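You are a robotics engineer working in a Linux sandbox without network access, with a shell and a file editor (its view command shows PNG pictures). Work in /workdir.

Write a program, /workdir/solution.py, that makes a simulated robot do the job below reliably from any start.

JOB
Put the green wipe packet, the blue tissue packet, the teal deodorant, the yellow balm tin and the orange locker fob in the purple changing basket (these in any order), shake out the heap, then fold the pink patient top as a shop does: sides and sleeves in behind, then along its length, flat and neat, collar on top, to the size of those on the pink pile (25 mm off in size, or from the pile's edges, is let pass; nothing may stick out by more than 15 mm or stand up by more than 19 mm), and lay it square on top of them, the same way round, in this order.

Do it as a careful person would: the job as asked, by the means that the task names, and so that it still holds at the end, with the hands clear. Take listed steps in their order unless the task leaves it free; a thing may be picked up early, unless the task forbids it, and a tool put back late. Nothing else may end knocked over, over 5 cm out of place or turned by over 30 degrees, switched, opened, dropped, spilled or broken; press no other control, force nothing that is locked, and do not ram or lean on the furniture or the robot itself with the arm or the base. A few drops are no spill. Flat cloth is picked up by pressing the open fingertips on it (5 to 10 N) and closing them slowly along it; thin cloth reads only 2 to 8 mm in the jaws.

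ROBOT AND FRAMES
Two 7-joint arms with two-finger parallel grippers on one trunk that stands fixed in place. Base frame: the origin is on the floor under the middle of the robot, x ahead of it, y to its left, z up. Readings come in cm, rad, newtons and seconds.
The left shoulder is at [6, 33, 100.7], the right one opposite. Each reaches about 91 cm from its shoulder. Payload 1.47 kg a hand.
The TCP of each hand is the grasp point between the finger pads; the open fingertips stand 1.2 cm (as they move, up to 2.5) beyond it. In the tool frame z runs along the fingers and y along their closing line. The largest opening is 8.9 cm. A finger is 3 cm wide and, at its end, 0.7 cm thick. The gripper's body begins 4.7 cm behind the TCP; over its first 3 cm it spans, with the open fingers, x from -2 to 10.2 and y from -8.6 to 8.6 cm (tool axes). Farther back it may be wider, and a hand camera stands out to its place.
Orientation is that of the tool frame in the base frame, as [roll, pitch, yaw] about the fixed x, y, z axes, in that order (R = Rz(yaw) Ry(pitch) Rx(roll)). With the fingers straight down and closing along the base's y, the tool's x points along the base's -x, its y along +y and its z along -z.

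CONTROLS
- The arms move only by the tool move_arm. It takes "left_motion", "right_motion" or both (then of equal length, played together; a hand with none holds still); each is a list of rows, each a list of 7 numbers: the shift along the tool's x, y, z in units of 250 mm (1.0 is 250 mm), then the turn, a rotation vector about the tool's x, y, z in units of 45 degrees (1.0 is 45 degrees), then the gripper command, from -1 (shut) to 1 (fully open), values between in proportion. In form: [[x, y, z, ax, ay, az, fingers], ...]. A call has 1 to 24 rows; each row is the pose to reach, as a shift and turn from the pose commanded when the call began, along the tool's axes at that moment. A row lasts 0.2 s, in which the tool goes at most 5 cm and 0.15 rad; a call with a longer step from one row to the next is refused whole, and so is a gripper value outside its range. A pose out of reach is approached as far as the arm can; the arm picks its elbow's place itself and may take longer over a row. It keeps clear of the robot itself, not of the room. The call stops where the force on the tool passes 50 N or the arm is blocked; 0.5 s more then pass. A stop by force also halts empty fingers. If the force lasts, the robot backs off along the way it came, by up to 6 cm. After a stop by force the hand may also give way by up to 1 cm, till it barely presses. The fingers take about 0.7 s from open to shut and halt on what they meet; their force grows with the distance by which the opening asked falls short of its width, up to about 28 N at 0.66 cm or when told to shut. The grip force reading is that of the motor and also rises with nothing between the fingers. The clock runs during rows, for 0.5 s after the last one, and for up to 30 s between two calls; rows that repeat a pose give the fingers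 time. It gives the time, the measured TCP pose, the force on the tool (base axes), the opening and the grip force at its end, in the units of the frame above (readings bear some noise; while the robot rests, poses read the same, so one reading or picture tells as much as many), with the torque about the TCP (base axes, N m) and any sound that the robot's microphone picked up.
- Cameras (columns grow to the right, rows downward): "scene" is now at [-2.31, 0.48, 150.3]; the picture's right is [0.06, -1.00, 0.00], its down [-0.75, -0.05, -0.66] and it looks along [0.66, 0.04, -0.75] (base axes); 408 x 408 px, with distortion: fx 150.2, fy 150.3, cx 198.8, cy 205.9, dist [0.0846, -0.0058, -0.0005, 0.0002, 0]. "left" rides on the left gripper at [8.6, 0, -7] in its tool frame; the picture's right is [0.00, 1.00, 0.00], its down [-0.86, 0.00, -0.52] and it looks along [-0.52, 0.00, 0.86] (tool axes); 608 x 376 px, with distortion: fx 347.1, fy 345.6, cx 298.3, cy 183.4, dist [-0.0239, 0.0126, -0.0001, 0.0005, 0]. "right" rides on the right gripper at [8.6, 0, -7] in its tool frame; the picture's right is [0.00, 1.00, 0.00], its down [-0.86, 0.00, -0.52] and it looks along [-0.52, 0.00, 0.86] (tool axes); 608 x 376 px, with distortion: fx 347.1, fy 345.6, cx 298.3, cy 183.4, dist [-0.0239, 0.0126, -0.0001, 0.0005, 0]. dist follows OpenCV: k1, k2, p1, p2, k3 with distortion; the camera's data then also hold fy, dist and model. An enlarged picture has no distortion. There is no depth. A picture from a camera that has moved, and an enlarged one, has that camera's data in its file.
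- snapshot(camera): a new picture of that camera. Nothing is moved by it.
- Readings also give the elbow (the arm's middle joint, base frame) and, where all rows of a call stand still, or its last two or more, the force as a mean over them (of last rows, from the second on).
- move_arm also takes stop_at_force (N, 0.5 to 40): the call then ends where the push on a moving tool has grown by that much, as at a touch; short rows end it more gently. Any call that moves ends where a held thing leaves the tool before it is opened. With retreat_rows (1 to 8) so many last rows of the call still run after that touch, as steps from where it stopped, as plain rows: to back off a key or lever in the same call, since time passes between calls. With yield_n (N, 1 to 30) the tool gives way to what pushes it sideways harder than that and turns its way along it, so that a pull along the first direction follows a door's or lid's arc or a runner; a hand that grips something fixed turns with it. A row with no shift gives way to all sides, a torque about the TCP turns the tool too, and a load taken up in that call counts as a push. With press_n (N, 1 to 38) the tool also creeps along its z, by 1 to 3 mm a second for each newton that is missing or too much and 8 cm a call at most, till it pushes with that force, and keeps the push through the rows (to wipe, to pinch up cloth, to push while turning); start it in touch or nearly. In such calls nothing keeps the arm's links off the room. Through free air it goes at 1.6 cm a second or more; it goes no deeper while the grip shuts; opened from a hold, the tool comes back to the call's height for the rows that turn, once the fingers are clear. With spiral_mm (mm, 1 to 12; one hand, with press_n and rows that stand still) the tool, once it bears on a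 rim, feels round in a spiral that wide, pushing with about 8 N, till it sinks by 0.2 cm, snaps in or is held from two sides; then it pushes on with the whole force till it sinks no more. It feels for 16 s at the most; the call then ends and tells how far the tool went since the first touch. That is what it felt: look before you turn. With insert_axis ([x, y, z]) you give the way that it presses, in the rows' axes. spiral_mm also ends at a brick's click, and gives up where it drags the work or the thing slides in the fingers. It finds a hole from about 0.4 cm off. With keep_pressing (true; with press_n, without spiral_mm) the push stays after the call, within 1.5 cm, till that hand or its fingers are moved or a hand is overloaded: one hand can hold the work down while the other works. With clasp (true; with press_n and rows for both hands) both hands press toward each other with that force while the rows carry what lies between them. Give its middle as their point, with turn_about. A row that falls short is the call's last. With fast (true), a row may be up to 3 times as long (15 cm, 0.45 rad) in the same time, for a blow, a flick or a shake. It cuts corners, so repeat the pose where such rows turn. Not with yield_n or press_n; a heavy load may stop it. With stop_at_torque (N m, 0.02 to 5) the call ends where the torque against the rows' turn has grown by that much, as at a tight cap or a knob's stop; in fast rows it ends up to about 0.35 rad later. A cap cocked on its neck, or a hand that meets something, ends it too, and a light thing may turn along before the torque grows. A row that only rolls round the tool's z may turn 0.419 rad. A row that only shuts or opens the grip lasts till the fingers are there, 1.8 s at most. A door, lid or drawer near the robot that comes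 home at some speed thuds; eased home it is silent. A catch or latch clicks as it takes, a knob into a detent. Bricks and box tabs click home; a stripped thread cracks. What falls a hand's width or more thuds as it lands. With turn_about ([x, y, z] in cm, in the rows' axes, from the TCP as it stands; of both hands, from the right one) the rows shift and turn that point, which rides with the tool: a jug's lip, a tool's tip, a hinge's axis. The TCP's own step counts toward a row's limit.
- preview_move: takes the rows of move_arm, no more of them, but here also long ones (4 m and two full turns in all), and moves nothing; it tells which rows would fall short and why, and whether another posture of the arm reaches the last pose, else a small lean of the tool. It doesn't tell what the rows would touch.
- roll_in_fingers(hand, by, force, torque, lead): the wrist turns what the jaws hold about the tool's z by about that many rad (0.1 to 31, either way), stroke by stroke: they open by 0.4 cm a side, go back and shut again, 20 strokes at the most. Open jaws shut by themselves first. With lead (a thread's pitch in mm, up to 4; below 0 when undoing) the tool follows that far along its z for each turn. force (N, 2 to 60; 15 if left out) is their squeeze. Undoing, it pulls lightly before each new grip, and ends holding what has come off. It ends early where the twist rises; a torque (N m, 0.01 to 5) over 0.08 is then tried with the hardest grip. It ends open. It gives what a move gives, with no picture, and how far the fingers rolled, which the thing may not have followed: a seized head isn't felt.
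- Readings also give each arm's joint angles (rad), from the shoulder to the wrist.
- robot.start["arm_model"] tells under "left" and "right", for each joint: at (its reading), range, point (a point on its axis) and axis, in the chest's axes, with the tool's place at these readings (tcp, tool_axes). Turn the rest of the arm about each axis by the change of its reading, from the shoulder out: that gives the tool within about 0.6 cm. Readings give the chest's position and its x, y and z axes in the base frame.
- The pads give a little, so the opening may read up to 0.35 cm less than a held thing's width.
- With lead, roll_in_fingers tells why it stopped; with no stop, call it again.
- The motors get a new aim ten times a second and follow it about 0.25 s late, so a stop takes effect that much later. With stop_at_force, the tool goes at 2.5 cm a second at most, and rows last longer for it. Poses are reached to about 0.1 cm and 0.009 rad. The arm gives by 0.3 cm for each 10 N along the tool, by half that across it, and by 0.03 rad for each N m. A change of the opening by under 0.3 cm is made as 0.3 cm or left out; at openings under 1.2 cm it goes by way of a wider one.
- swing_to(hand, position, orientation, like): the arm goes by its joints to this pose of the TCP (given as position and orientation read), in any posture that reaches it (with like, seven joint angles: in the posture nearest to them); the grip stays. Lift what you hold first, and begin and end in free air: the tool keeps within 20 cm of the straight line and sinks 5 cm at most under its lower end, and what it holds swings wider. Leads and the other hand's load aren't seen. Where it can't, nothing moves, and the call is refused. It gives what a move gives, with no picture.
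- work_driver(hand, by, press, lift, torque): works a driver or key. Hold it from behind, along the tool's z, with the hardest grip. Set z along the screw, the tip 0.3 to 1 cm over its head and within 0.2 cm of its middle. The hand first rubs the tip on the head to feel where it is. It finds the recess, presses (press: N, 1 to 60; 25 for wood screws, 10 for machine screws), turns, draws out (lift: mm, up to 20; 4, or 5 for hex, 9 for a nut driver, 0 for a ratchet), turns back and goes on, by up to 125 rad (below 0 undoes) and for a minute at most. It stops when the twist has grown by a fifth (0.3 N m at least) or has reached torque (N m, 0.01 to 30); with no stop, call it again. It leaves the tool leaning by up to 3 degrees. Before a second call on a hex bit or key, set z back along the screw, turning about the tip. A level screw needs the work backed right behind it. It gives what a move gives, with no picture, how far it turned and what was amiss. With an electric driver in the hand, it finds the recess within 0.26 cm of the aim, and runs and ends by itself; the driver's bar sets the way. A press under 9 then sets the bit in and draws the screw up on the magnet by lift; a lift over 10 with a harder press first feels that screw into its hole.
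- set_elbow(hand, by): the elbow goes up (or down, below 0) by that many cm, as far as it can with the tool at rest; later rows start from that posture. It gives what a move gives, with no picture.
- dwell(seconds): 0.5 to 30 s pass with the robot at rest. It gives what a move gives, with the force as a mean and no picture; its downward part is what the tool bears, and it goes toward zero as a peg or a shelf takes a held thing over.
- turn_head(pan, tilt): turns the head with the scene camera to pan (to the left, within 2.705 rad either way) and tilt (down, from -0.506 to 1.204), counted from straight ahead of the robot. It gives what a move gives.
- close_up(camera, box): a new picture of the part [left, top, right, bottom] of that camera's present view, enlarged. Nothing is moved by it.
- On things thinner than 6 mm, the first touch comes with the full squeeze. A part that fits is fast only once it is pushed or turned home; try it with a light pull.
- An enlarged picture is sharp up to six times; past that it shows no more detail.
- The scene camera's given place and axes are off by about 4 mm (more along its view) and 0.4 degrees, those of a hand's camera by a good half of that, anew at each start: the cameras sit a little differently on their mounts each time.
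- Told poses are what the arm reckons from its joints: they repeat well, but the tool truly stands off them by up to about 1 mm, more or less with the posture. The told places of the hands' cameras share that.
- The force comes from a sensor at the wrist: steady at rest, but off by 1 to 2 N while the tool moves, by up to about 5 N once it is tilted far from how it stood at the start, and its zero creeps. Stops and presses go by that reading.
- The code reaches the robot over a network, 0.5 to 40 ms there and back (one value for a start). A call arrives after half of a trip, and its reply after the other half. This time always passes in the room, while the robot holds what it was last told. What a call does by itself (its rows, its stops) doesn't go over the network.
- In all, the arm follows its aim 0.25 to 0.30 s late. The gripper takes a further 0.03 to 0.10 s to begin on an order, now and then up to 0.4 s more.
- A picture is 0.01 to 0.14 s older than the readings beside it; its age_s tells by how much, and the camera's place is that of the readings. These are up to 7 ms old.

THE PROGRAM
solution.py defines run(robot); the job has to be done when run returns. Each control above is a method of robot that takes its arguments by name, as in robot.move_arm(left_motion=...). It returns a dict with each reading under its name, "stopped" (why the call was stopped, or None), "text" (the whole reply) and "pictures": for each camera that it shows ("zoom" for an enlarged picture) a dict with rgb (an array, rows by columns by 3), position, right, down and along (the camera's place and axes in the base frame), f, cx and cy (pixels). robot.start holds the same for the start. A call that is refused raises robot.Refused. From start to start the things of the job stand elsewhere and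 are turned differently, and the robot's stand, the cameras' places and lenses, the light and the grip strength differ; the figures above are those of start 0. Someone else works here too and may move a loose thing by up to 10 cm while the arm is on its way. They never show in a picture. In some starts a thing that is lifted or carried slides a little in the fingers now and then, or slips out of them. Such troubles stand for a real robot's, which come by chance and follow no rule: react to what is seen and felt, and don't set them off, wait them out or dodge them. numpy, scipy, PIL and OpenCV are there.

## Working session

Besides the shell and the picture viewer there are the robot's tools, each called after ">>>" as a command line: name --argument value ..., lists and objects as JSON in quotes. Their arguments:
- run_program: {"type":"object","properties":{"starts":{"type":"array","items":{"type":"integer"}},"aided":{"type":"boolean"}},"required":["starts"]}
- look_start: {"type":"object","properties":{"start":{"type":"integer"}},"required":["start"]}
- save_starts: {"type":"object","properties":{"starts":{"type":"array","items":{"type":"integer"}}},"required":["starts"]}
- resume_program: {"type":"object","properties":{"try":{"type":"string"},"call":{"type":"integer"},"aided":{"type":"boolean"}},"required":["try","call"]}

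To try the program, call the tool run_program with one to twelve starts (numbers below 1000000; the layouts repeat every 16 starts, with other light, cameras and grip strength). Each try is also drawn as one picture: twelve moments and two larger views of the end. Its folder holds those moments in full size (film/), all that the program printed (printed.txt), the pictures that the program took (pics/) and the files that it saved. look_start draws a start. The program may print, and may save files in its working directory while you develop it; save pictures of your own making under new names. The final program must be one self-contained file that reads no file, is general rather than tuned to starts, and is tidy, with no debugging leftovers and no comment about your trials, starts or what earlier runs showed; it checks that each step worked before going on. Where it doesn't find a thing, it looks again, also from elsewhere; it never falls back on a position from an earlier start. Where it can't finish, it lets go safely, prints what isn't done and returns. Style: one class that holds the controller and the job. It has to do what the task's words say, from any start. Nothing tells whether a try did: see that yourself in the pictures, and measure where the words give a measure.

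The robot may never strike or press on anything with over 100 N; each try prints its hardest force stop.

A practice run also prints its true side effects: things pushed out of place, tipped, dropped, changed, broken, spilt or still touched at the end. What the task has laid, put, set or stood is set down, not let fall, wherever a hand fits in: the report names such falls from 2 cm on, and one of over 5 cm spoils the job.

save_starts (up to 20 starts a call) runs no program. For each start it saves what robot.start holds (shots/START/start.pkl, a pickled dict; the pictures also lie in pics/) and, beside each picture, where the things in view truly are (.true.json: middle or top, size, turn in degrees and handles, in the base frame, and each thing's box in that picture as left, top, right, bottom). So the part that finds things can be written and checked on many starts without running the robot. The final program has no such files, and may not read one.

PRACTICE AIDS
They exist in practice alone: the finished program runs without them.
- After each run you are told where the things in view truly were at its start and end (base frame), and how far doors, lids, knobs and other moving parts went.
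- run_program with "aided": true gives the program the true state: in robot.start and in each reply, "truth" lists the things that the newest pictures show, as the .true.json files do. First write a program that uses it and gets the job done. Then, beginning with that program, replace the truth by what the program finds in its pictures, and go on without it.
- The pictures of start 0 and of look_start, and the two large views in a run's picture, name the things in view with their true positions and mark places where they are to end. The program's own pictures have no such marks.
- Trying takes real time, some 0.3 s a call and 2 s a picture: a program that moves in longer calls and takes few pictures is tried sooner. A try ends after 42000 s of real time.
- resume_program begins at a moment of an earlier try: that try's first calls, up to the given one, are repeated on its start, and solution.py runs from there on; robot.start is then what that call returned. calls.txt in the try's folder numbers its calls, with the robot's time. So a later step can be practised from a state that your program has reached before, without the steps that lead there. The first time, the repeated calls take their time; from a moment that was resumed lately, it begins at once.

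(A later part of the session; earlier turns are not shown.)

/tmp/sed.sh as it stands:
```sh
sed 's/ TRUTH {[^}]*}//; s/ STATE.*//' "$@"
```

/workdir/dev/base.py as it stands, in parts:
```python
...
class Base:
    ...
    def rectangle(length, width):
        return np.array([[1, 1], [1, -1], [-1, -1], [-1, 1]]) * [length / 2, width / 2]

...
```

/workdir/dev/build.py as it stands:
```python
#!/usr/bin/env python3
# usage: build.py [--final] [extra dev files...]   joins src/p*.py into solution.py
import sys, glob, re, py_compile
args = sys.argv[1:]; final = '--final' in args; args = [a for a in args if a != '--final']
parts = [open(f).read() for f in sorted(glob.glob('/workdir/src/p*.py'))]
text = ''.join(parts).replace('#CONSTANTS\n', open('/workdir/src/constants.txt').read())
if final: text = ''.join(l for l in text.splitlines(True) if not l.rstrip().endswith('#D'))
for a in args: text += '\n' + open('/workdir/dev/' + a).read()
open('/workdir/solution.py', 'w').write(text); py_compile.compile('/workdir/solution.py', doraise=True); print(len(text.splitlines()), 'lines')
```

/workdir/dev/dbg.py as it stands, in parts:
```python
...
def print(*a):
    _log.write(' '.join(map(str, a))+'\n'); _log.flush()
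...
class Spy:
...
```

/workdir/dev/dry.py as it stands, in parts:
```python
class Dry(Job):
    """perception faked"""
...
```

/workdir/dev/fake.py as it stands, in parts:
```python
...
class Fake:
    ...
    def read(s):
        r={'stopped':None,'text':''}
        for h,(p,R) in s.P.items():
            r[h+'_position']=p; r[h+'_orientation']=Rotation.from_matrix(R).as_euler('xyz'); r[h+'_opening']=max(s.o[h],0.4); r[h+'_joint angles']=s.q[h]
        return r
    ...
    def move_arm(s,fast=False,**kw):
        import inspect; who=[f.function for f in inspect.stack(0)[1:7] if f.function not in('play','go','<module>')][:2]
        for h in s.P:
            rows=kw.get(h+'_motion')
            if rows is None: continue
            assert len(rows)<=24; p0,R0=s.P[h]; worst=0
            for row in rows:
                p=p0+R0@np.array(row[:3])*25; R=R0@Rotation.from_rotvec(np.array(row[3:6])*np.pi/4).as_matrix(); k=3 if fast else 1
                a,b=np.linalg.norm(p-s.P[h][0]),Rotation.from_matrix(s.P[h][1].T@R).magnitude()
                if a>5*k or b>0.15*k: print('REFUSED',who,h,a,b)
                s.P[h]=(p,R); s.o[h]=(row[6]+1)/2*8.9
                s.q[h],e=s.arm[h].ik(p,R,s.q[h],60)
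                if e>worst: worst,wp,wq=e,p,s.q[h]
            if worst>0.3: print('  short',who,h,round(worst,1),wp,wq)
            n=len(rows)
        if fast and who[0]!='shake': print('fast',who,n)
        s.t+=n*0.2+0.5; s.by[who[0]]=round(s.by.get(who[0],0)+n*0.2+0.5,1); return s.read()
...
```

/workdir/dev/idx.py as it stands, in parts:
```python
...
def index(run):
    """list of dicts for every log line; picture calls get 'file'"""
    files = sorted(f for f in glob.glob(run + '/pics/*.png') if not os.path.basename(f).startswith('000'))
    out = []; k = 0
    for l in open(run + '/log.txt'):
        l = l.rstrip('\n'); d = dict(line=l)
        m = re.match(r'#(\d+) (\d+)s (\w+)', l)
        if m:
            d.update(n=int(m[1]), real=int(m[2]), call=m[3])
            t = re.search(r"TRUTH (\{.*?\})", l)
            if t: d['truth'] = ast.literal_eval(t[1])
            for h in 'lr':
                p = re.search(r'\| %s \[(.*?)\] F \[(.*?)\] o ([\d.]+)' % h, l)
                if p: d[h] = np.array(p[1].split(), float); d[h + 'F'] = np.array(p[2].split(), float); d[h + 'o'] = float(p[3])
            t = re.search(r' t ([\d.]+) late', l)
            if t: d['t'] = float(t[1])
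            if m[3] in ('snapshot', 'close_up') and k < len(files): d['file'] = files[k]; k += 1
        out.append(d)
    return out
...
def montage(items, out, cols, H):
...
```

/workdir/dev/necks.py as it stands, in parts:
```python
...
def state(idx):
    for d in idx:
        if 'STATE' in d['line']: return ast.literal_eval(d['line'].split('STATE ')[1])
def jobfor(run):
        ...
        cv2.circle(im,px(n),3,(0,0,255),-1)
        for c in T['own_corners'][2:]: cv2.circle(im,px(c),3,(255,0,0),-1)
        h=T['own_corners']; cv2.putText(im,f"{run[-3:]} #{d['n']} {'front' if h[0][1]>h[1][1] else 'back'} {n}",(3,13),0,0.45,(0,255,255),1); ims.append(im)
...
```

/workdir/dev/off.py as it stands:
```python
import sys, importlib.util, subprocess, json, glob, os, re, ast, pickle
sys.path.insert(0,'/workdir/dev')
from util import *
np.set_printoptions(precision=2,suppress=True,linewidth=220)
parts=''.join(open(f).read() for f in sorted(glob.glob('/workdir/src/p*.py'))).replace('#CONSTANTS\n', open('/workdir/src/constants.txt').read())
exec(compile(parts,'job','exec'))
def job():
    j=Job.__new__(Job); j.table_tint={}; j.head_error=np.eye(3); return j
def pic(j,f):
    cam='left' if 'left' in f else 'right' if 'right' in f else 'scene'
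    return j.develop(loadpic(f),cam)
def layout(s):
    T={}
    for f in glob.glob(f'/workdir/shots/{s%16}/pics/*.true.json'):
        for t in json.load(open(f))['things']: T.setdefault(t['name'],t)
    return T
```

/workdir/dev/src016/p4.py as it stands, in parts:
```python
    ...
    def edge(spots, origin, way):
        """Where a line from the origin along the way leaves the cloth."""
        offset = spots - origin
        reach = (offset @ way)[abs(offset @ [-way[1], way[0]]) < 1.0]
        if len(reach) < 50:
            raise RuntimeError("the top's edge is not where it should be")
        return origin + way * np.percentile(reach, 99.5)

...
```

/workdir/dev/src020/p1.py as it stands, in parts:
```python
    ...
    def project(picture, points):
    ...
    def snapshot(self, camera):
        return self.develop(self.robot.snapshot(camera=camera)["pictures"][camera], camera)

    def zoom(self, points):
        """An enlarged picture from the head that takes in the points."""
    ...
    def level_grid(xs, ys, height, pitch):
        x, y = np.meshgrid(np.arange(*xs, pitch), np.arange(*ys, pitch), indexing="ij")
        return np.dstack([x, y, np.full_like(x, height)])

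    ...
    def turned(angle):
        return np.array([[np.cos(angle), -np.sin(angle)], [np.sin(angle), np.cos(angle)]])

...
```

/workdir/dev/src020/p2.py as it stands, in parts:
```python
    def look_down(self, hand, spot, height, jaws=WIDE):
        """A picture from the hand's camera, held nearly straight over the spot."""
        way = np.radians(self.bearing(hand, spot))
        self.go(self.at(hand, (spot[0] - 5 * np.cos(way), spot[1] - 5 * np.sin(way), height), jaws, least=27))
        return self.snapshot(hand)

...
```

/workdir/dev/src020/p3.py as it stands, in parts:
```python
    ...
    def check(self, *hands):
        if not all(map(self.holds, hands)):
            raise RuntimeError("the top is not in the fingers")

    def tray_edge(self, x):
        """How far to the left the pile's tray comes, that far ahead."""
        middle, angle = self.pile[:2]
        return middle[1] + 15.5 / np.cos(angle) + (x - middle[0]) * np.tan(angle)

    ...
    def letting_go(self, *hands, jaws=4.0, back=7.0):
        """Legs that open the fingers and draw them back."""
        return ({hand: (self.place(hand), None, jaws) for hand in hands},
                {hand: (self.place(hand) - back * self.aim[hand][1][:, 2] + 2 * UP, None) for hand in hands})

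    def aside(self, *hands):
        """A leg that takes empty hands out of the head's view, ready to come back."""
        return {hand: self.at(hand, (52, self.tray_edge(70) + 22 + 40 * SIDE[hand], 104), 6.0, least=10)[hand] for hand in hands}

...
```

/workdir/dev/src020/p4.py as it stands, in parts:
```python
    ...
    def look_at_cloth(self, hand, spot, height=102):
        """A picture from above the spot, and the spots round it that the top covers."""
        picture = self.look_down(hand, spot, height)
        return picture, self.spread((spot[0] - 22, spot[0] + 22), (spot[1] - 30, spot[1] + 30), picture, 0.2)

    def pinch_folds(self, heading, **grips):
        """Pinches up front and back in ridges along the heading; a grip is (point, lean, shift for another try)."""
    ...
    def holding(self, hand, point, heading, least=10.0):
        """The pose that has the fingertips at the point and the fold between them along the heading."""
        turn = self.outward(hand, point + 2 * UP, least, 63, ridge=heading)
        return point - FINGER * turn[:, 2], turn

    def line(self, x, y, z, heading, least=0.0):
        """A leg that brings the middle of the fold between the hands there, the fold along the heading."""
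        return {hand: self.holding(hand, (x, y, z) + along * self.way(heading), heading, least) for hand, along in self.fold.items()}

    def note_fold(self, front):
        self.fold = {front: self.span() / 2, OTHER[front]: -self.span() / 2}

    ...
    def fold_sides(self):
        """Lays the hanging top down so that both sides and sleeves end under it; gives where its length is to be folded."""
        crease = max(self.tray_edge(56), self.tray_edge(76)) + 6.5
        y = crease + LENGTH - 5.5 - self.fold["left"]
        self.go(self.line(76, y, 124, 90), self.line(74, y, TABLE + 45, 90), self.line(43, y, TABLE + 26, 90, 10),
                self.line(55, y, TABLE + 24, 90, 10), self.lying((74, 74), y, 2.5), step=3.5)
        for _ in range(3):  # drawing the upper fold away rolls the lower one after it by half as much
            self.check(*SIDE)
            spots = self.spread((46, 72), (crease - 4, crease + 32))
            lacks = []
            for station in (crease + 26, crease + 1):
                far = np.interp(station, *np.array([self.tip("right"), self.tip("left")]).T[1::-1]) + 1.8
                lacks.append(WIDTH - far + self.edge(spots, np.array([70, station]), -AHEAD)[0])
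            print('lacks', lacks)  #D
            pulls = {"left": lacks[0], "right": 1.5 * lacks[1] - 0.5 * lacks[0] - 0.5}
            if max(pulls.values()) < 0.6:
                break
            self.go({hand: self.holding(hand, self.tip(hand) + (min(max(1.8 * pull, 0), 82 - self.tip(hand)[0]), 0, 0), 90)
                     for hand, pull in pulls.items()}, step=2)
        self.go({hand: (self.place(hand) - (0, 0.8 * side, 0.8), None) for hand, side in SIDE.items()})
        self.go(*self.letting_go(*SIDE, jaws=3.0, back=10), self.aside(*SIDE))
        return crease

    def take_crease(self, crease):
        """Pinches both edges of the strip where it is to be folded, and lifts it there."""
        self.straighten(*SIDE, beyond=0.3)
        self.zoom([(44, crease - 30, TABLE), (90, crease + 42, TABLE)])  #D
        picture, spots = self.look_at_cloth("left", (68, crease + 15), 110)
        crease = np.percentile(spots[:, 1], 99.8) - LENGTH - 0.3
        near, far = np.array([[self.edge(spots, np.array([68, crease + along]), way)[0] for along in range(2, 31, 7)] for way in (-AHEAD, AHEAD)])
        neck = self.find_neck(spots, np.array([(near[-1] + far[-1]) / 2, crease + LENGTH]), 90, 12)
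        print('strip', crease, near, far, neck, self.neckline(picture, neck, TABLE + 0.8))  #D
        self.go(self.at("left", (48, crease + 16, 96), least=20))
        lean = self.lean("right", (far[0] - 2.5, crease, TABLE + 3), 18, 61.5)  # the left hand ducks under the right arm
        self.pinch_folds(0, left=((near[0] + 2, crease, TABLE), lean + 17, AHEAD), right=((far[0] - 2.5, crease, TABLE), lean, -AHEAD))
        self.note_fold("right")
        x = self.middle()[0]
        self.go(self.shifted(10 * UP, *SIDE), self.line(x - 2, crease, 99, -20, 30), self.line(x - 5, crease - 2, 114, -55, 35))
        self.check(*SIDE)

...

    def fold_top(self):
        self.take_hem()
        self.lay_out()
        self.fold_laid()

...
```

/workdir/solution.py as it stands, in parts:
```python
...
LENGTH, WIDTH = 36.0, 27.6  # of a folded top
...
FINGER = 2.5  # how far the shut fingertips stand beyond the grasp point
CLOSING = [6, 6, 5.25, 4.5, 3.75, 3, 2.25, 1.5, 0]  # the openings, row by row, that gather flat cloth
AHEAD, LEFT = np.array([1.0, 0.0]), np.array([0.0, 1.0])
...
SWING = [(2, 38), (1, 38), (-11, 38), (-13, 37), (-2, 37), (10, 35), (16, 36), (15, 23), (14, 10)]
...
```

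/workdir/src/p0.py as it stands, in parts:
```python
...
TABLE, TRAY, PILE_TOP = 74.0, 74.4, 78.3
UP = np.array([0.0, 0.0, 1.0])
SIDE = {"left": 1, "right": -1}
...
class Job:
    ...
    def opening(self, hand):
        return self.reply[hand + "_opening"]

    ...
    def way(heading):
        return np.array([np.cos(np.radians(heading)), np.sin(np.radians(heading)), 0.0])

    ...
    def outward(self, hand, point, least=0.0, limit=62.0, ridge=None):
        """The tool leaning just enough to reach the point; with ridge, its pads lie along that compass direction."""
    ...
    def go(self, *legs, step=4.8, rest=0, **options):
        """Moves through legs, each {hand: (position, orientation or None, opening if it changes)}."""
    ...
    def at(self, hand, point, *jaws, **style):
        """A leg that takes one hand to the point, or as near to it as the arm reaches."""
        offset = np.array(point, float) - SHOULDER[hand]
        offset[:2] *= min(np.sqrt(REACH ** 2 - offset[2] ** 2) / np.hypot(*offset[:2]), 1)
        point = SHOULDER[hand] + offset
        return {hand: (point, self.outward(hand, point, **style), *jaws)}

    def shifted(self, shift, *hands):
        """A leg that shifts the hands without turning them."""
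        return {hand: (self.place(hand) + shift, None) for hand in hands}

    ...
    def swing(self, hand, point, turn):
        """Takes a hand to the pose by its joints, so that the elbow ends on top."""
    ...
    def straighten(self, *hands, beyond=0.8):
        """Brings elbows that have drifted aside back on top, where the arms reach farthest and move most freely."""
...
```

```bash
cd /workdir; cat > dev/mkstate.py <<'E'
# usage: mkstate.py RUNDIR -> dev/_state.py
import sys; run=sys.argv[1]; __name__='x'
exec(open('/workdir/dev/necks.py').read())
j,idx=jobfor(run); S=state(idx)
open('/workdir/dev/_state.py','w').write(f"S = {S!r}\nTINTS = { {k:np.asarray(v).tolist() for k,v in j.table_tint.items()}!r}\n"+'''
def resumed(robot, **fold):
    robot = Spy(robot); robot.start = robot.dwell(seconds=0.5); j = Job(robot)
    j.pile = np.array(S['pile'][0]), S['pile'][1]; j.basket = np.array(S['basket'][0]), S['basket'][1]
    j.head_error = Rotation.from_rotvec(S['head']).as_matrix(); j.table_tint = {k: np.array(v) for k, v in TINTS.items()}
    j.jaws = {h: 0 if j.opening(h) < 1.9 else j.opening(h) for h in SIDE}; j.fold = fold
    j.scene = j.snapshot('scene'); print('RESUMED STATE', S)
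    return j
''')
print(open('/workdir/dev/_state.py').read()[:700])
E
python3 dev/mkstate.py runs/020_start213
python3 - <<'E'
s=open('/workdir/src/p4.py').read()
a=s.index("    def take_crease"); b=s.index("    def fold_top")
new='''    def take_crease(self, crease, inset=6.0):
        """Pinches the strip where it is to be folded, through both of its flaps, and peels it off the table."""
        self.straighten(*SIDE, beyond=0.3)
        self.zoom([(44, crease - 30, TABLE), (90, crease + 42, TABLE)])  #D
        picture, spots = self.look_at_cloth("left", (68, crease + 15), 110)
        crease = np.percentile(spots[:, 1], 99.8) - LENGTH - 0.3
        near, far = np.array([[self.edge(spots, np.array([68, crease + along]), way)[0] for along in range(2, 31, 7)] for way in (-AHEAD, AHEAD)])
        print('strip', crease, near, far)  #D
        self.go(self.at("left", (48, crease + 16, 96), least=20))
        lean = self.lean("right", (far[0] - inset, crease, TABLE + 3), 12, 61.5)  # the left hand ducks under the right arm
        self.pinch_folds(0, left=((near[0] + inset, crease, TABLE), lean + 17, AHEAD), right=((far[0] - inset, crease, TABLE), lean, -AHEAD))
        self.note_fold("right")
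        x = self.middle()[0]
        self.go(self.shifted((0, 4, 6), *SIDE), self.crease_at(x - 1, crease + 15, TABLE + 22, -10), self.crease_at(x - 4, crease + 19, TABLE + 38, -35), step=3)
        self.check(*SIDE)
        self.zoom([(x, crease - 10, 120), (x, crease + 45, TABLE)])  #D

    def crease_at(self, x, y, z, heading, least=0):
        return {hand: self.holding(hand, (x, y, z) + along * self.way(heading), heading, max(least, 35 if hand == "left" else 22))
                for hand, along in self.fold.items()}

    def over_pile(self, ahead, height, least=0):
        """A leg that holds the crease square to the pile, that far past its near edge and that high over it."""
        middle, angle = self.pile[:2]
        return self.crease_at(*middle + self.turned(angle) @ (ahead - LENGTH / 2, 0), PILE_TOP + height, np.degrees(angle) - 90, least)

    def lay_on_pile(self, swing=SWING):
        self.go(self.over_pile(*swing[0]), rest=3, step=3.5)
        self.straighten(*SIDE, beyond=0.3)
        self.zoom([(*self.pile[0] - 26, 120), (*self.pile[0] + 26, TABLE)])  #D
        self.go(*[self.over_pile(*row) for row in swing[1:]], step=14.8)
        self.zoom([(*self.pile[0] - 26, TABLE), (*self.pile[0] + 26, TABLE)])  #D
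        self.go(self.over_pile(6, 9), self.over_pile(2.2, 2.0, 48), step=2.5)
        self.check(*SIDE)
        self.zoom([(*self.pile[0] - 26, TABLE), (*self.pile[0] + 26, TABLE)])  #D
        self.go(*self.letting_go(*SIDE, jaws=2.5))
        self.go(self.shifted(12 * UP, *SIDE), self.aside(*SIDE))
        self.zoom([(*self.pile[0] - 26, TABLE), (*self.pile[0] + 26, TABLE)])  #D
        self.look_down("right", self.pile[0], 116)

'''
s=s[:a]+new+s[b:]
s=s.replace("crease = max(self.tray_edge(56), self.tray_edge(76)) + 6.5","crease = max(self.tray_edge(56), self.tray_edge(76)) + 8.5")
open('/workdir/src/p4.py','w').write(s)
c=open('/workdir/src/constants.txt').read()
import re
c=re.sub(r"SWING = .*\n","SWING = [(4, 39), (-2, 39), (-15, 39), (-14, 39), (-2, 39), (11, 37), (17, 37), (16, 26), (13, 17)]\n",c)
open('/workdir/src/constants.txt','w').write(c)
E
cat > dev/r1.py <<'E'
def run(robot):
    j = resumed(robot, left=30.93, right=-30.93)
    crease = j.fold_sides()
    CLOSING[:] = [7.5, 7.5, 6.4, 5.3, 4.2, 3.1, 2.0, 0]
    j.take_crease(crease, 6.0)
    j.lay_on_pile()
E
python3 dev/build.py dbg.py _state.py r1.py
```

```text
Traceback (most recent call last):
  File "/workdir/dev/mkstate.py", line 4, in <module>
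    j,idx=jobfor(run); S=state(idx)
          ~~~~~~^^^^^
  File "<string>", line 8, in jobfor
  File "/workdir/dev/idx.py", line 4, in index
    files = sorted(f for f in glob.glob(run + '/pics/*.png') if not os.path.basename(f).startswith('000'))
                                        ~~~~^~~~~~~~~~~~~~~
TypeError: unsupported operand type(s) for +: 'function' and 'str'
Traceback (most recent call last):
  File "/workdir/dev/build.py", line 8, in <module>
    for a in args: text += '\n' + open('/workdir/dev/' + a).read()
                                  ~~~~^^^^^^^^^^^^^^^^^^^^^
FileNotFoundError: [Errno 2] No such file or directory: '/workdir/dev/_state.py'
```

```bash
cd /workdir; sed -i 's/import sys; run=sys.argv\[1\]/import sys; RUN=sys.argv[1]/; s/jobfor(run)/jobfor(RUN)/' dev/mkstate.py; python3 dev/mkstate.py runs/020_start213 && python3 dev/build.py dbg.py _state.py r1.py
cat > /tmp/dry1.py <<'E'
__name__='x'
exec(open('/workdir/dev/fake.py').read())
r=Fake(); j=Dry(r); j.snapshot=lambda c:None; j.pile=(np.array([75.2,-28.55]),-0.067); j.basket=(np.array([70,50.8]),0); j.strip=55
j.fold={'left':30.9,'right':-30.9}; j.jaws={'left':0,'right':0}; j.go(j.line(71,1,124,90,30))
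j.take_crease(j.fold_sides()); j.lay_on_pile(); print(r.t,r.by)
E
cd dev; python3 /tmp/dry1.py
```

```text
S = {'pile': ([75.2064246369536, -28.550797774308364], -0.06711591409127493), 'basket': ([70.02471475300194, 50.78740355972249], -0.17453226673111688), 'jaws': {'left': 0, 'right': 8.9}, 'fold': {}, 'head': [0.0006640167285868202, 0.0013480146422290772, 0.004849932364890017]}
TINTS = {'scene': [-0.2532271146774292, -0.037933435291051865, 5.098757266998291], 'right': [-0.19846779108047485, -0.08367461711168289, 5.185879707336426], 'left': [-0.17210739850997925, -0.0883740484714508, 5.226677894592285]}

def resumed(robot, **fold):
    robot = Spy(robot); robot.start = robot.dwell(seconds=0.5); j = Job(robot)
    j.pile = np.array(S['pile'][0]), S['pile'][1]; j.basket = np.array(S['basket'][0])
939 linesTraceback (most recent call last):
  File "/tmp/dry1.py", line 4, in <module>
    j.fold={'left':30.9,'right':-30.9}; j.jaws={'left':0,'right':0}; j.go(j.line(71,1,124,90,30))
                                                                     ~~~~^^^^^^^^^^^^^^^^^^^^^^^^
  File "job", line 152, in go
  File "job", line 121, in play
  File "<string>", line 34, in move_arm
IndexError: list index out of range
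```

```bash
cd /workdir; sed -i "s/not in('play','go','<module>')\]\[:2\]/not in('play','go')][:2]/" dev/fake.py; cd dev; python3 /tmp/dry1.py
```

```text
lacks [np.float64(3.5500000000000043), np.float64(3.5500000000000043)]
lacks [np.float64(-2.7744660194174813), np.float64(-2.4103883495145695)]
strip -4.7268167138541335 [55. 55. 55. 55. 55.] [82.4 82.4 82.4 82.4 82.4]
pinch {'left': ([61.0, -4.7, 74.0], 0.4), 'right': ([76.4, -4.7, 74.0], 0.4)}
fast ['lay_on_pile', '<module>'] 10
  short ['look_down', 'lay_on_pile'] right 6.3 [ 70.21 -28.87 116.  ] [-0.07  0.97  1.68  0.32  1.56 -1.66 -2.93]
43.800000000000004 {'<module>': 3.3, 'fold_sides': 12.1, 'look_at_cloth': 2.1, 'take_crease': 5.2, 'pinch': 5.7, 'lay_on_pile': 13.9, 'look_down': 1.5}
```

```bash
cd /workdir/dev; cat >> /tmp/dry1.py <<'E'
L=[j.over_pile(*r) for r in SWING]
for a,b in zip(L,L[1:]): print([(round(float(np.linalg.norm(a[h][0]-b[h][0])),1), round(float(Rotation.from_matrix(a[h][1].T@b[h][1]).magnitude()),2), round(float(np.degrees(np.arccos(-b[h][1][2,2]))))) for h in SIDE])
E
python3 /tmp/dry1.py | tail -8
```

```text
[(5.7, 0.16, 35), (6.0, 0.0, 22)]
[(12.9, 0.08, 35), (13.0, 0.0, 22)]
[(1.0, 0.01, 35), (1.0, 0.0, 22)]
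[(11.9, 0.08, 35), (12.0, 0.0, 22)]
[(12.7, 0.39, 55), (13.2, 0.0, 22)]
[(5.7, 0.53, 81), (6.0, 0.02, 23)]
[(10.1, 0.49, 57), (11.0, 0.02, 22)]
[(8.9, 0.31, 41), (9.5, 0.0, 22)]
```

```bash
cd /workdir; python3 - <<'E'
s=open('/workdir/src/p4.py').read()
s=s.replace("""        turn = self.outward(hand, point + 2 * UP, least, 63, ridge=heading)
""","""        turn = self.outward(hand, point - FINGER * self.outward(hand, point, least)[:, 2], least, 63, ridge=heading)
""")
s=s.replace("""        self.look_down("right", self.pile[0], 116)

""","""        self.straighten(*SIDE, beyond=0.0)
        self.look_down("right", self.pile[0], 116)

""")
open('/workdir/src/p4.py','w').write(s)
E
cd dev; python3 /tmp/dry1.py | tail -11; cd ..; python3 dev/build.py dbg.py _state.py r1.py
```

```text
pinch {'left': ([61.0, -4.7, 74.0], 0.4), 'right': ([76.4, -4.7, 74.0], 0.4)}
fast ['lay_on_pile', '<module>'] 8
43.400000000000006 {'<module>': 3.3, 'fold_sides': 12.1, 'look_at_cloth': 2.1, 'take_crease': 5.2, 'pinch': 5.7, 'lay_on_pile': 13.5, 'look_down': 1.5}
[(5.8, 0.08, 35), (6.0, 0.0, 22)]
[(12.9, 0.08, 35), (13.0, 0.0, 22)]
[(1.0, 0.01, 35), (1.0, 0.0, 22)]
[(11.9, 0.08, 35), (12.0, 0.0, 22)]
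[(12.8, 0.26, 48), (13.2, 0.0, 22)]
[(5.7, 0.26, 61), (6.0, 0.0, 22)]
[(10.6, 0.25, 48), (11.0, 0.0, 22)]
[(9.1, 0.22, 36), (9.5, 0.0, 22)]
940 lines
```

>>> resume_program --try "020_start213" --call 163 --aided true

```text
start 213: the program ran to its end; ended at 347 s after 36 calls; force stops 0; side effects: none; picture: runs/024_start213/film.png
truly, at the start (base frame, cm): green wipe packet middle [55.2, 32.8, 75.4], turned 1.0 degrees; cubicle basket top [69.9, 50.6, 74.4], turned -100.0 degrees; blue tissue packet middle [55.3, 25.3, 75.5], turned 1.0 degrees; teal deodorant middle [55.5, 18.3, 77.5], turned -89.0 degrees; yellow balm tin middle [55.6, 11.9, 75.5], turned -89.0 degrees; orange locker fob middle [55.7, 5.5, 75.2], turned -89.0 degrees; pink patient top middle [80.2, 14.3, 78.4], its own corners (two of the hem, then the upper outer ends) [[70.8, 13.4, 74.4], [81.2, 16.1, 74.2], [72.1, 1.7, 75.2], [73.3, 20.2, 74.1]], the middle of its top edge [91.1, 11.1, 74.5], 12% lying open; toiletries tray middle [55.4, 19.3, 74.4], turned -89.0 degrees
truly, at the end (base frame, cm): green wipe packet middle [72.0, 46.0, 75.4], turned -10.0 degrees; cubicle basket top [69.9, 50.6, 74.4], turned -100.0 degrees; blue tissue packet middle [73.6, 54.7, 75.5], turned -10.0 degrees; teal deodorant middle [66.5, 57.2, 77.5], turned -99.0 degrees; yellow balm tin middle [65.0, 46.1, 75.5], turned -98.0 degrees; orange locker fob middle [66.0, 51.3, 75.2], turned -100.0 degrees; pink patient top middle [72.5, -26.9, 79.8], its own corners (two of the hem, then the upper outer ends) [[83.7, -23.6, 80.0], [82.7, -41.5, 80.4], [78.8, -29.8, 78.9], [83.5, -25.8, 78.8]], the middle of its top edge [92.2, -30.0, 78.5], 30% lying open; purple changing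 basket middle [69.9, 50.6, 76.5], turned -100.0 degrees; folded pink top middle [75.1, -28.2, 77.3], turned -93.0 degrees; folded pink top middle [75.6, -28.8, 75.4], turned -96.0 degrees; linen tray middle [75.8, -28.7, 74.4], turned -95.0 degrees; toiletries tray middle [55.4, 19.3, 74.4], turned -89.0 degrees
```

```bash
cd /workdir; sh /tmp/sed.sh runs/024_start213/log.txt | sed 's/ j \[/ [/g' | cut -c1-260; cat > dev/all.py <<'E'
import sys; sys.path.insert(0,'/workdir/dev')
from idx import *
run=glob.glob(f'/workdir/runs/{sys.argv[1]}*')[0]; a,b=(int(v) for v in sys.argv[4:6]) if len(sys.argv)>4 else (0,9999)
items=[(d['file'],'#%d'%d['n']) for d in index(run) if 'file' in d and a<=d['n']<=b]
montage(items,'/tmp/m.png',int(sys.argv[2]),int(sys.argv[3])); print(len(items))
E
ls runs/024_start213/pics/*.png; python3 dev/all.py 024 4 420
```

```text
#1 20s dwell t 291.2 late 290.7 
#2 21s snapshot
RESUMED
#3 141s move_arm t 296.6 late 0.1 | l [65.1 27.5 88.6] F [ 0.2 -2.1  0.2] o 0.36 [ 0.2  0.4 -0.1  1.8  0.   0.7  1.6] | r [ 65.1 -34.6  91. ] F [-0.1  1.6  0.4] o 0.36 [ 0.5  0.4 -0.6  1.8  0.3  0.8 -1.8] 
#4 172s move_arm t 298.0 late 0.1 | l [73.7 27.5 79. ] F [ 0.3 -2.2  0.7] o 0.36 [ 0.1  0.8 -0.1  1.5  0.1  0.7  1.6] | r [ 73.6 -34.5  83.4] F [-0.5  2.1  0.8] o 0.36 [ 0.3  0.8 -0.5  1.4  0.4  0.8 -1.8] 
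#5 173s close_up
lacks [np.float64(3.0500000000000043), np.float64(3.5500000000000043)]
#6 205s move_arm t 299.2 late 0.1 | l [79.1 27.4 79. ] F [ 0.  -1.9  0.6] o 0.36 [ 0.1  1.  -0.1  1.   0.1  0.9  1.6] | r [ 79.5 -34.5  83.3] F [-0.3  2.1  0.1] o 0.36 [ 0.2  1.  -0.4  1.   0.4  1.  -1.8] 
#7 207s close_up
lacks [np.float64(0.2772647914645958), np.float64(1.3454025218234662)]
#8 227s move_arm t 300.0 late 0.1 | l [79.6 27.5 79. ] F [-0.1 -2.   0.5] o 0.36 [ 0.1  1.  -0.1  1.   0.1  0.9  1.6] | r [ 81.5 -34.5  83.3] F [-1.   2.1  0.3] o 0.36 [ 0.2  1.1 -0.4  0.8  0.4  1.  -1.7] 
#9 228s close_up
lacks [np.float64(0.4146389397165038), np.float64(1.6019476305653129)]
#10 244s move_arm t 300.8 late 0.1 | l [80.3 27.5 78.9] F [ 0.1 -2.2  0.1] o 0.36 [ 0.1  1.1 -0.1  0.9  0.1  1.   1.6] | r [ 81.5 -34.5  83.3] F [-0.5  2.   0.1] o 0.36 [ 0.2  1.1 -0.4  0.9  0.4  1.  -1.8] 
#11 282s move_arm t 302.3 late 0.8 | l [80.3 26.7 78. ] F [ 0.2 -0.4  0.7] o 0.36 [ 0.1  1.1 -0.1  0.9  0.1  0.9  1.6] | r [ 81.5 -33.8  82.5] F [-0.1 -0.2  0.8] o 0.36 [ 0.2  1.1 -0.4  0.9  0.4  1.  -1.7] 
#12 321s move_arm t 307.1 late 1.3 | l [ 52.   49.5 104. ] F [0.4 0.2 0.3] o 5.95 [-0.2 -0.1 -0.1  2.  -0.   1.1  0. ] | r [ 52.  -30.7 104. ] F [ 0.  -0.2  0.3] o 5.95 [ 0.8 -0.3 -0.7  2.1 -0.2  1.1  0.2] 
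#13 324s swing_to t 309.5 late 1.9 | r [ 52.  -30.7 104. ] F [ 0.1 -0.3  0.4] o 5.95 [ 0.1 -0.2 -0.   2.1 -0.   1.1 -0. ] 
#14 325s close_up
#15 328s move_arm t 311.9 late 0.3 | l [ 63.3  13.4 109.9] F [ 0.2 -0.1  0.2] o 8.89 [ 0.1  0.1  0.2  1.7 -0.   0.8  0. ] 
#16 328s snapshot
strip -6.324826122109687 [55.8 55.2 55.  54.6 54.4] [83.  84.2 84.  84.2 83.8]
#17 331s move_arm t 313.5 late 0.1 | l [48.1  9.8 95.8] F [0.1 0.3 0. ] o 8.89 [ 0.2 -0.2  0.3  2.4  0.1  0.6 -0.1] 
#18 359s move_arm t 317.1 late 0.9 | l [61.8 -6.1 77.5] F [0.1 0.2 0.1] o 7.49 [ 0.6  0.8  0.1  1.7 -1.1  0.4  1.6] | r [77.8 -6.4 77.6] F [ 0.1 -0.5  0.4] o 7.49 [ 0.4  1.1  0.   0.9 -0.2  0.8  0.5] 
#19 466s move_arm t 321.8 late 2.6 | l [62.  -6.3 77.2] F [ 0.1 -0.3  7.1] o 0.75 [ 0.6  0.8  0.1  1.6 -1.1  0.4  1.6] | r [77.8 -6.4 77.1] F [-0.8 -0.8  7.6] o 0.75 [ 0.4  1.1  0.   1.  -0.2  0.8  0.5] 
#20 491s move_arm t 322.7 late 0.2 | l [62.  -6.1 78.1] F [0.1 0.1 0.4] o 0.68 [ 0.6  0.7  0.1  1.7 -1.1  0.5  1.5] | r [77.7 -6.4 77.9] F [ 0.2 -0.3  0.2] o 0.68 [ 0.4  1.1  0.   1.  -0.2  0.8  0.5] 
pinch {'left': ([61.8, -6.3, 74.0], 0.68), 'right': ([77.0, -6.3, 74.0], 0.68)}
#21 570s move_arm t 326.6 late 0.2 | l [ 59.7  17.6 113.5] F [ 0.1 -0.2 -0.3] o 0.68 [-0.2 -0.2  0.4  2.   0.1  0.7 -0.5] | r [ 72.1   7.6 113.3] F [-0.4 -0.1  0. ] o 0.65 [ 0.5  0.7  0.   0.9 -0.   0.9  1.2] 
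#22 572s close_up
#23 644s move_arm t 330.4 late 0.1 | l [ 60.8 -18.9 118.5] F [-0.2 -0.8 -0.5] o 0.65 [ 0.5  0.7  0.6  0.8 -0.5  1.1 -0.8] | r [ 60.2 -35.1 119.3] F [ 0.1  0.3 -0.5] o 0.65 [ 0.3 -0.  -0.3  1.6 -0.   1.2  1.6] 
#24 665s set_elbow t 331.5 late 0.6 | l [ 60.9 -18.8 118.6] F [ 0.2 -0.7  0.1] o 0.65 [ 0.5  0.6  0.4  0.9 -0.3  1.  -0.9] left hand out of reach, approached as far as the arm can: row 1
#25 667s close_up
#26 726s move_arm t 334.1 late 0.5 | l [ 69.6 -19.6  96.7] F [-0.4 -0.7  0.3] o 0.65 [ 0.5  1.   0.3  0.9 -0.4  0.7 -0.9] | r [ 68.9 -35.7  97.2] F [-0.2  0.  -0.7] o 0.65 [ 0.2  0.3 -0.3  1.8  0.1  0.7  1.5] 
#27 727s close_up
#28 787s move_arm t 336.5 late 0.1 | l [ 58.6 -18.4  81.7] F [ 0.6 -0.8  3.6] o 0.65 [ 0.8  0.8 -0.1  1.7 -0.5 -0.3 -0.5] | r [ 57.  -35.1  81.7] F [ 0.4 -0.2  2. ] o 0.6 [-0.4  0.4  0.4  2.6  0.2 -0.7  1.4] 
#29 788s close_up
#30 819s move_arm t 337.9 late 0.3 | l [ 54.8 -14.7  87.9] F [-0.2  0.2  0.1] o 2.47 [ 0.8  0.5 -0.2  2.  -0.6 -0.2 -0.5] | r [ 51.9 -34.8  88.3] F [ 0.2 -0.4  0.3] o 2.52 [-0.5 -0.   0.4  2.8  0.  -0.5  1.6] 
#31 831s move_arm t 342.2 late 0.0 | l [ 52.2  49.6 103.6] F [0.2 0.1 0.3] o 5.95 [-0.2 -0.1 -0.2  2.  -0.   1.1  0. ] | r [ 52.2 -30.7 103.7] F [ 0.  -0.6  0.2] o 6.01 [ 1.2 -0.4 -1.   2.1 -0.4  1.1  0.3] 
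#32 831s close_up
#33 832s swing_to t 343.2 late 0.5 | l [ 52.   49.3 104. ] F [0.3 0.4 0.4] o 5.95 [-0.3 -0.1 -0.   2.  -0.   1.1  0. ] 
#34 835s swing_to t 345.2 late 1.5 | r [ 52.  -30.6 104. ] F [ 0.  -0.3  0.2] o 6.01 [ 0.1 -0.2 -0.   2.1 -0.   1.1  0. ] 
#35 837s move_arm t 346.9 late 0.2 | r [ 70.2 -29.  116. ] F [-0.1 -0.5  0.2] o 8.89 [ 0.1  0.2 -0.   1.4  0.   1.1  0. ] 
#36 838s snapshot
runs/024_start213/pics/198_zoom.png
runs/024_start213/pics/200_scene.png
runs/024_start213/pics/203_zoom.png
runs/024_start213/pics/205_zoom.png
runs/024_start213/pics/207_zoom.png
runs/024_start213/pics/213_zoom.png
runs/024_start213/pics/215_left.png
runs/024_start213/pics/222_zoom.png
runs/024_start213/pics/225_zoom.png
runs/024_start213/pics/227_zoom.png
runs/024_start213/pics/229_zoom.png
runs/024_start213/pics/232_zoom.png
runs/024_start213/pics/237_right.png
12
```

View /tmp/m.png

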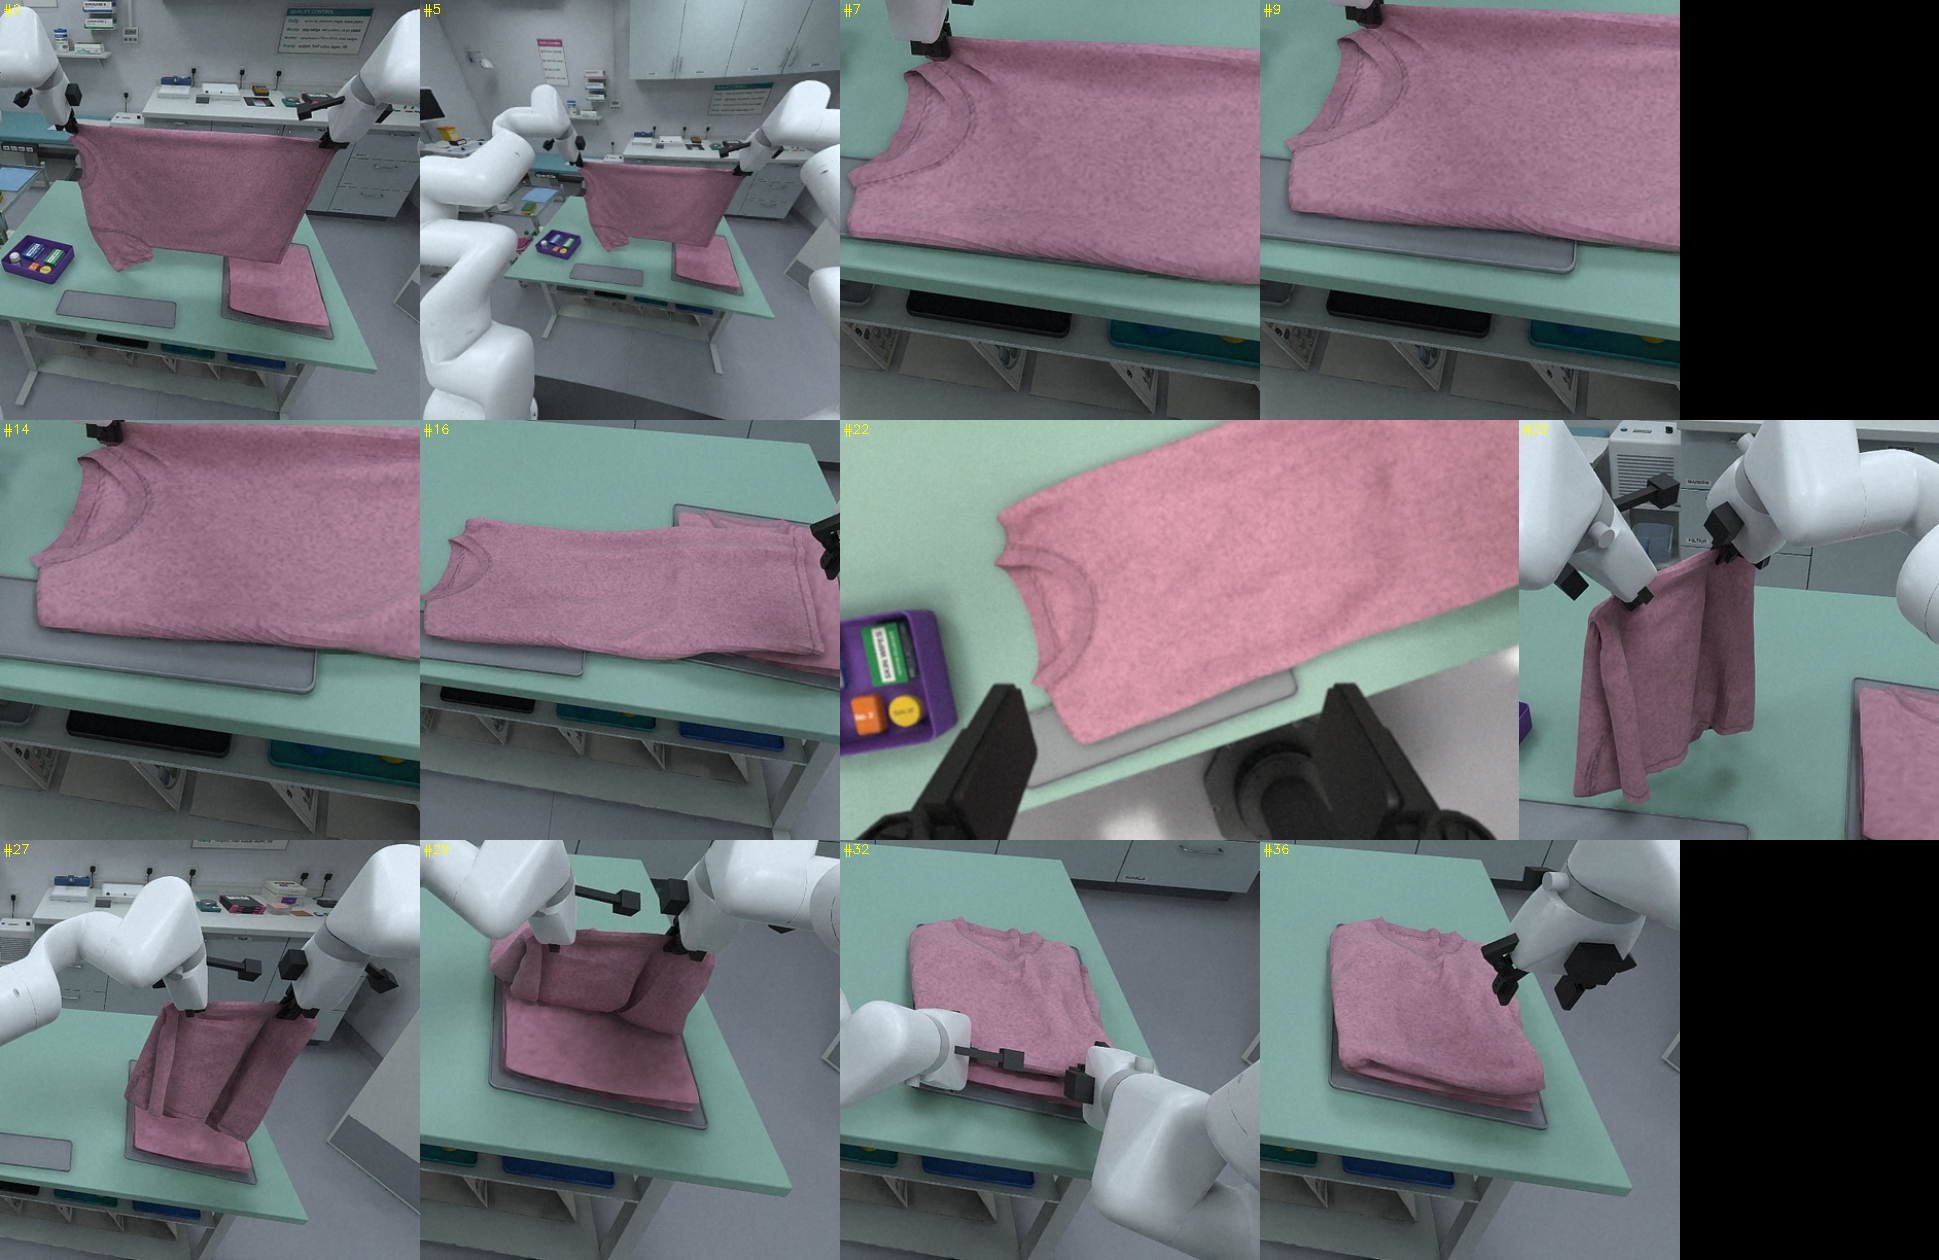

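```bash
cd /workdir; python3 - <<'E'
s=open('dev/idx.py').read()
s=s.replace("    out = []; k = 0\n","    out = []; k = len(files) - len(re.findall(r'^#\\d+ \\d+s (?:snapshot|close_up)', open(run + '/log.txt').read(), re.M)); k = max(k, 0)\n")
open('dev/idx.py','w').write(s)
E
cat > dev/top.py <<'E'
# usage: top.py RUN... : last right-hand pictures rectified in the pile's frame
import sys; ARGS=sys.argv[1:]; __name__='x'
exec(open('/workdir/dev/necks.py').read())
ims=[]
for a in ARGS:
  for RUN in sorted(glob.glob(f'/workdir/runs/{a}*')):
    idx=index(RUN); S=state(idx); j=job(); j.table_tint={'right':0,'left':0,'scene':0}
    if not S: continue
    c,ang=np.array(S['pile'][0]),S['pile'][1]
    for d in idx:
        if 'file' in d and '_right' in d['file'] and d['n']>12 and 'truth' in d and abs(d['truth']['neck'][1]-c[1])<12 and d['truth']['neck'][0]>c[0]+5 and d['truth']['neck'][2]>76:
            p=pic(j,d['file']); g=j.level_grid((-25,25),(-21,21),79.2,0.1); g=np.dstack([g[...,:2]@j.turned(ang).T+c,g[...,2]])
            im=np.ascontiguousarray(cv2.remap(cv2.imread(d['file']),j.project(p,g).astype(np.float32),None,cv2.INTER_LINEAR)[::-1,::-1])
            px=lambda q:(int((21-q[1])*10),int((25-q[0])*10))
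            for m,col in((0,(0,255,0)),(2.5,(0,255,255))): cv2.rectangle(im,px((18.3+m,14+m)),px((-18.3-m,-14-m)),col,1)
            T=d['truth']; loc=lambda q:(np.array(q[:2])-c)@j.turned(ang)
            for q in T['own_corners'][:2]: cv2.circle(im,px(loc(q)),3,(255,0,0),-1)
            for q in T['own_corners'][2:]: cv2.circle(im,px(loc(q)),3,(255,255,0),-1)
            for q in T['corners']: cv2.circle(im,px(loc(q)),3,(0,0,255),-1)
            cv2.putText(im,f"{os.path.basename(RUN)} #{d['n']} top {T['top_z']}",(3,13),0,0.5,(0,0,0),1); ims.append(im)
            print(os.path.basename(RUN),d['n'],'top',T['top_z'],'corners',[loc(q).round(1).tolist()+[q[2]] for q in T['corners']],'neck',loc(T['neck']))
n=min(4,len(ims))
while len(ims)%n: ims.append(ims[0]*0)
cv2.imwrite('/tmp/t.png',np.vstack([np.hstack(ims[i:i+n]) for i in range(0,len(ims),n)]))
E
sed -i "s/print('RESUMED STATE', S)/print('RESUMED STATE', repr(S))/" dev/mkstate.py; python3 dev/top.py 020_start213 024; ls runs/024_start213/film
```

```text
020_start213 194 top 83.2 corners [[-16.2, 14.4, 79.3], [-16.4, -13.4, 80.1], [15.3, -13.6, 80.8], [14.5, 20.7, 76.1]] neck [10.15 -1.97]
024_start213 36 top 82.7 corners [[-18.5, 14.2, 80.4], [-17.3, -13.2, 80.3], [15.4, -11.0, 78.9], [15.2, 16.1, 76.5]] neck [17.05 -0.31]
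00_0s.png
01_24s.png
02_40s.png
03_62s.png
04_82s.png
05_104s.png
06_128s.png
07_163s.png
08_193s.png
09_244s.png
10_291s.png
11_347s.png
```

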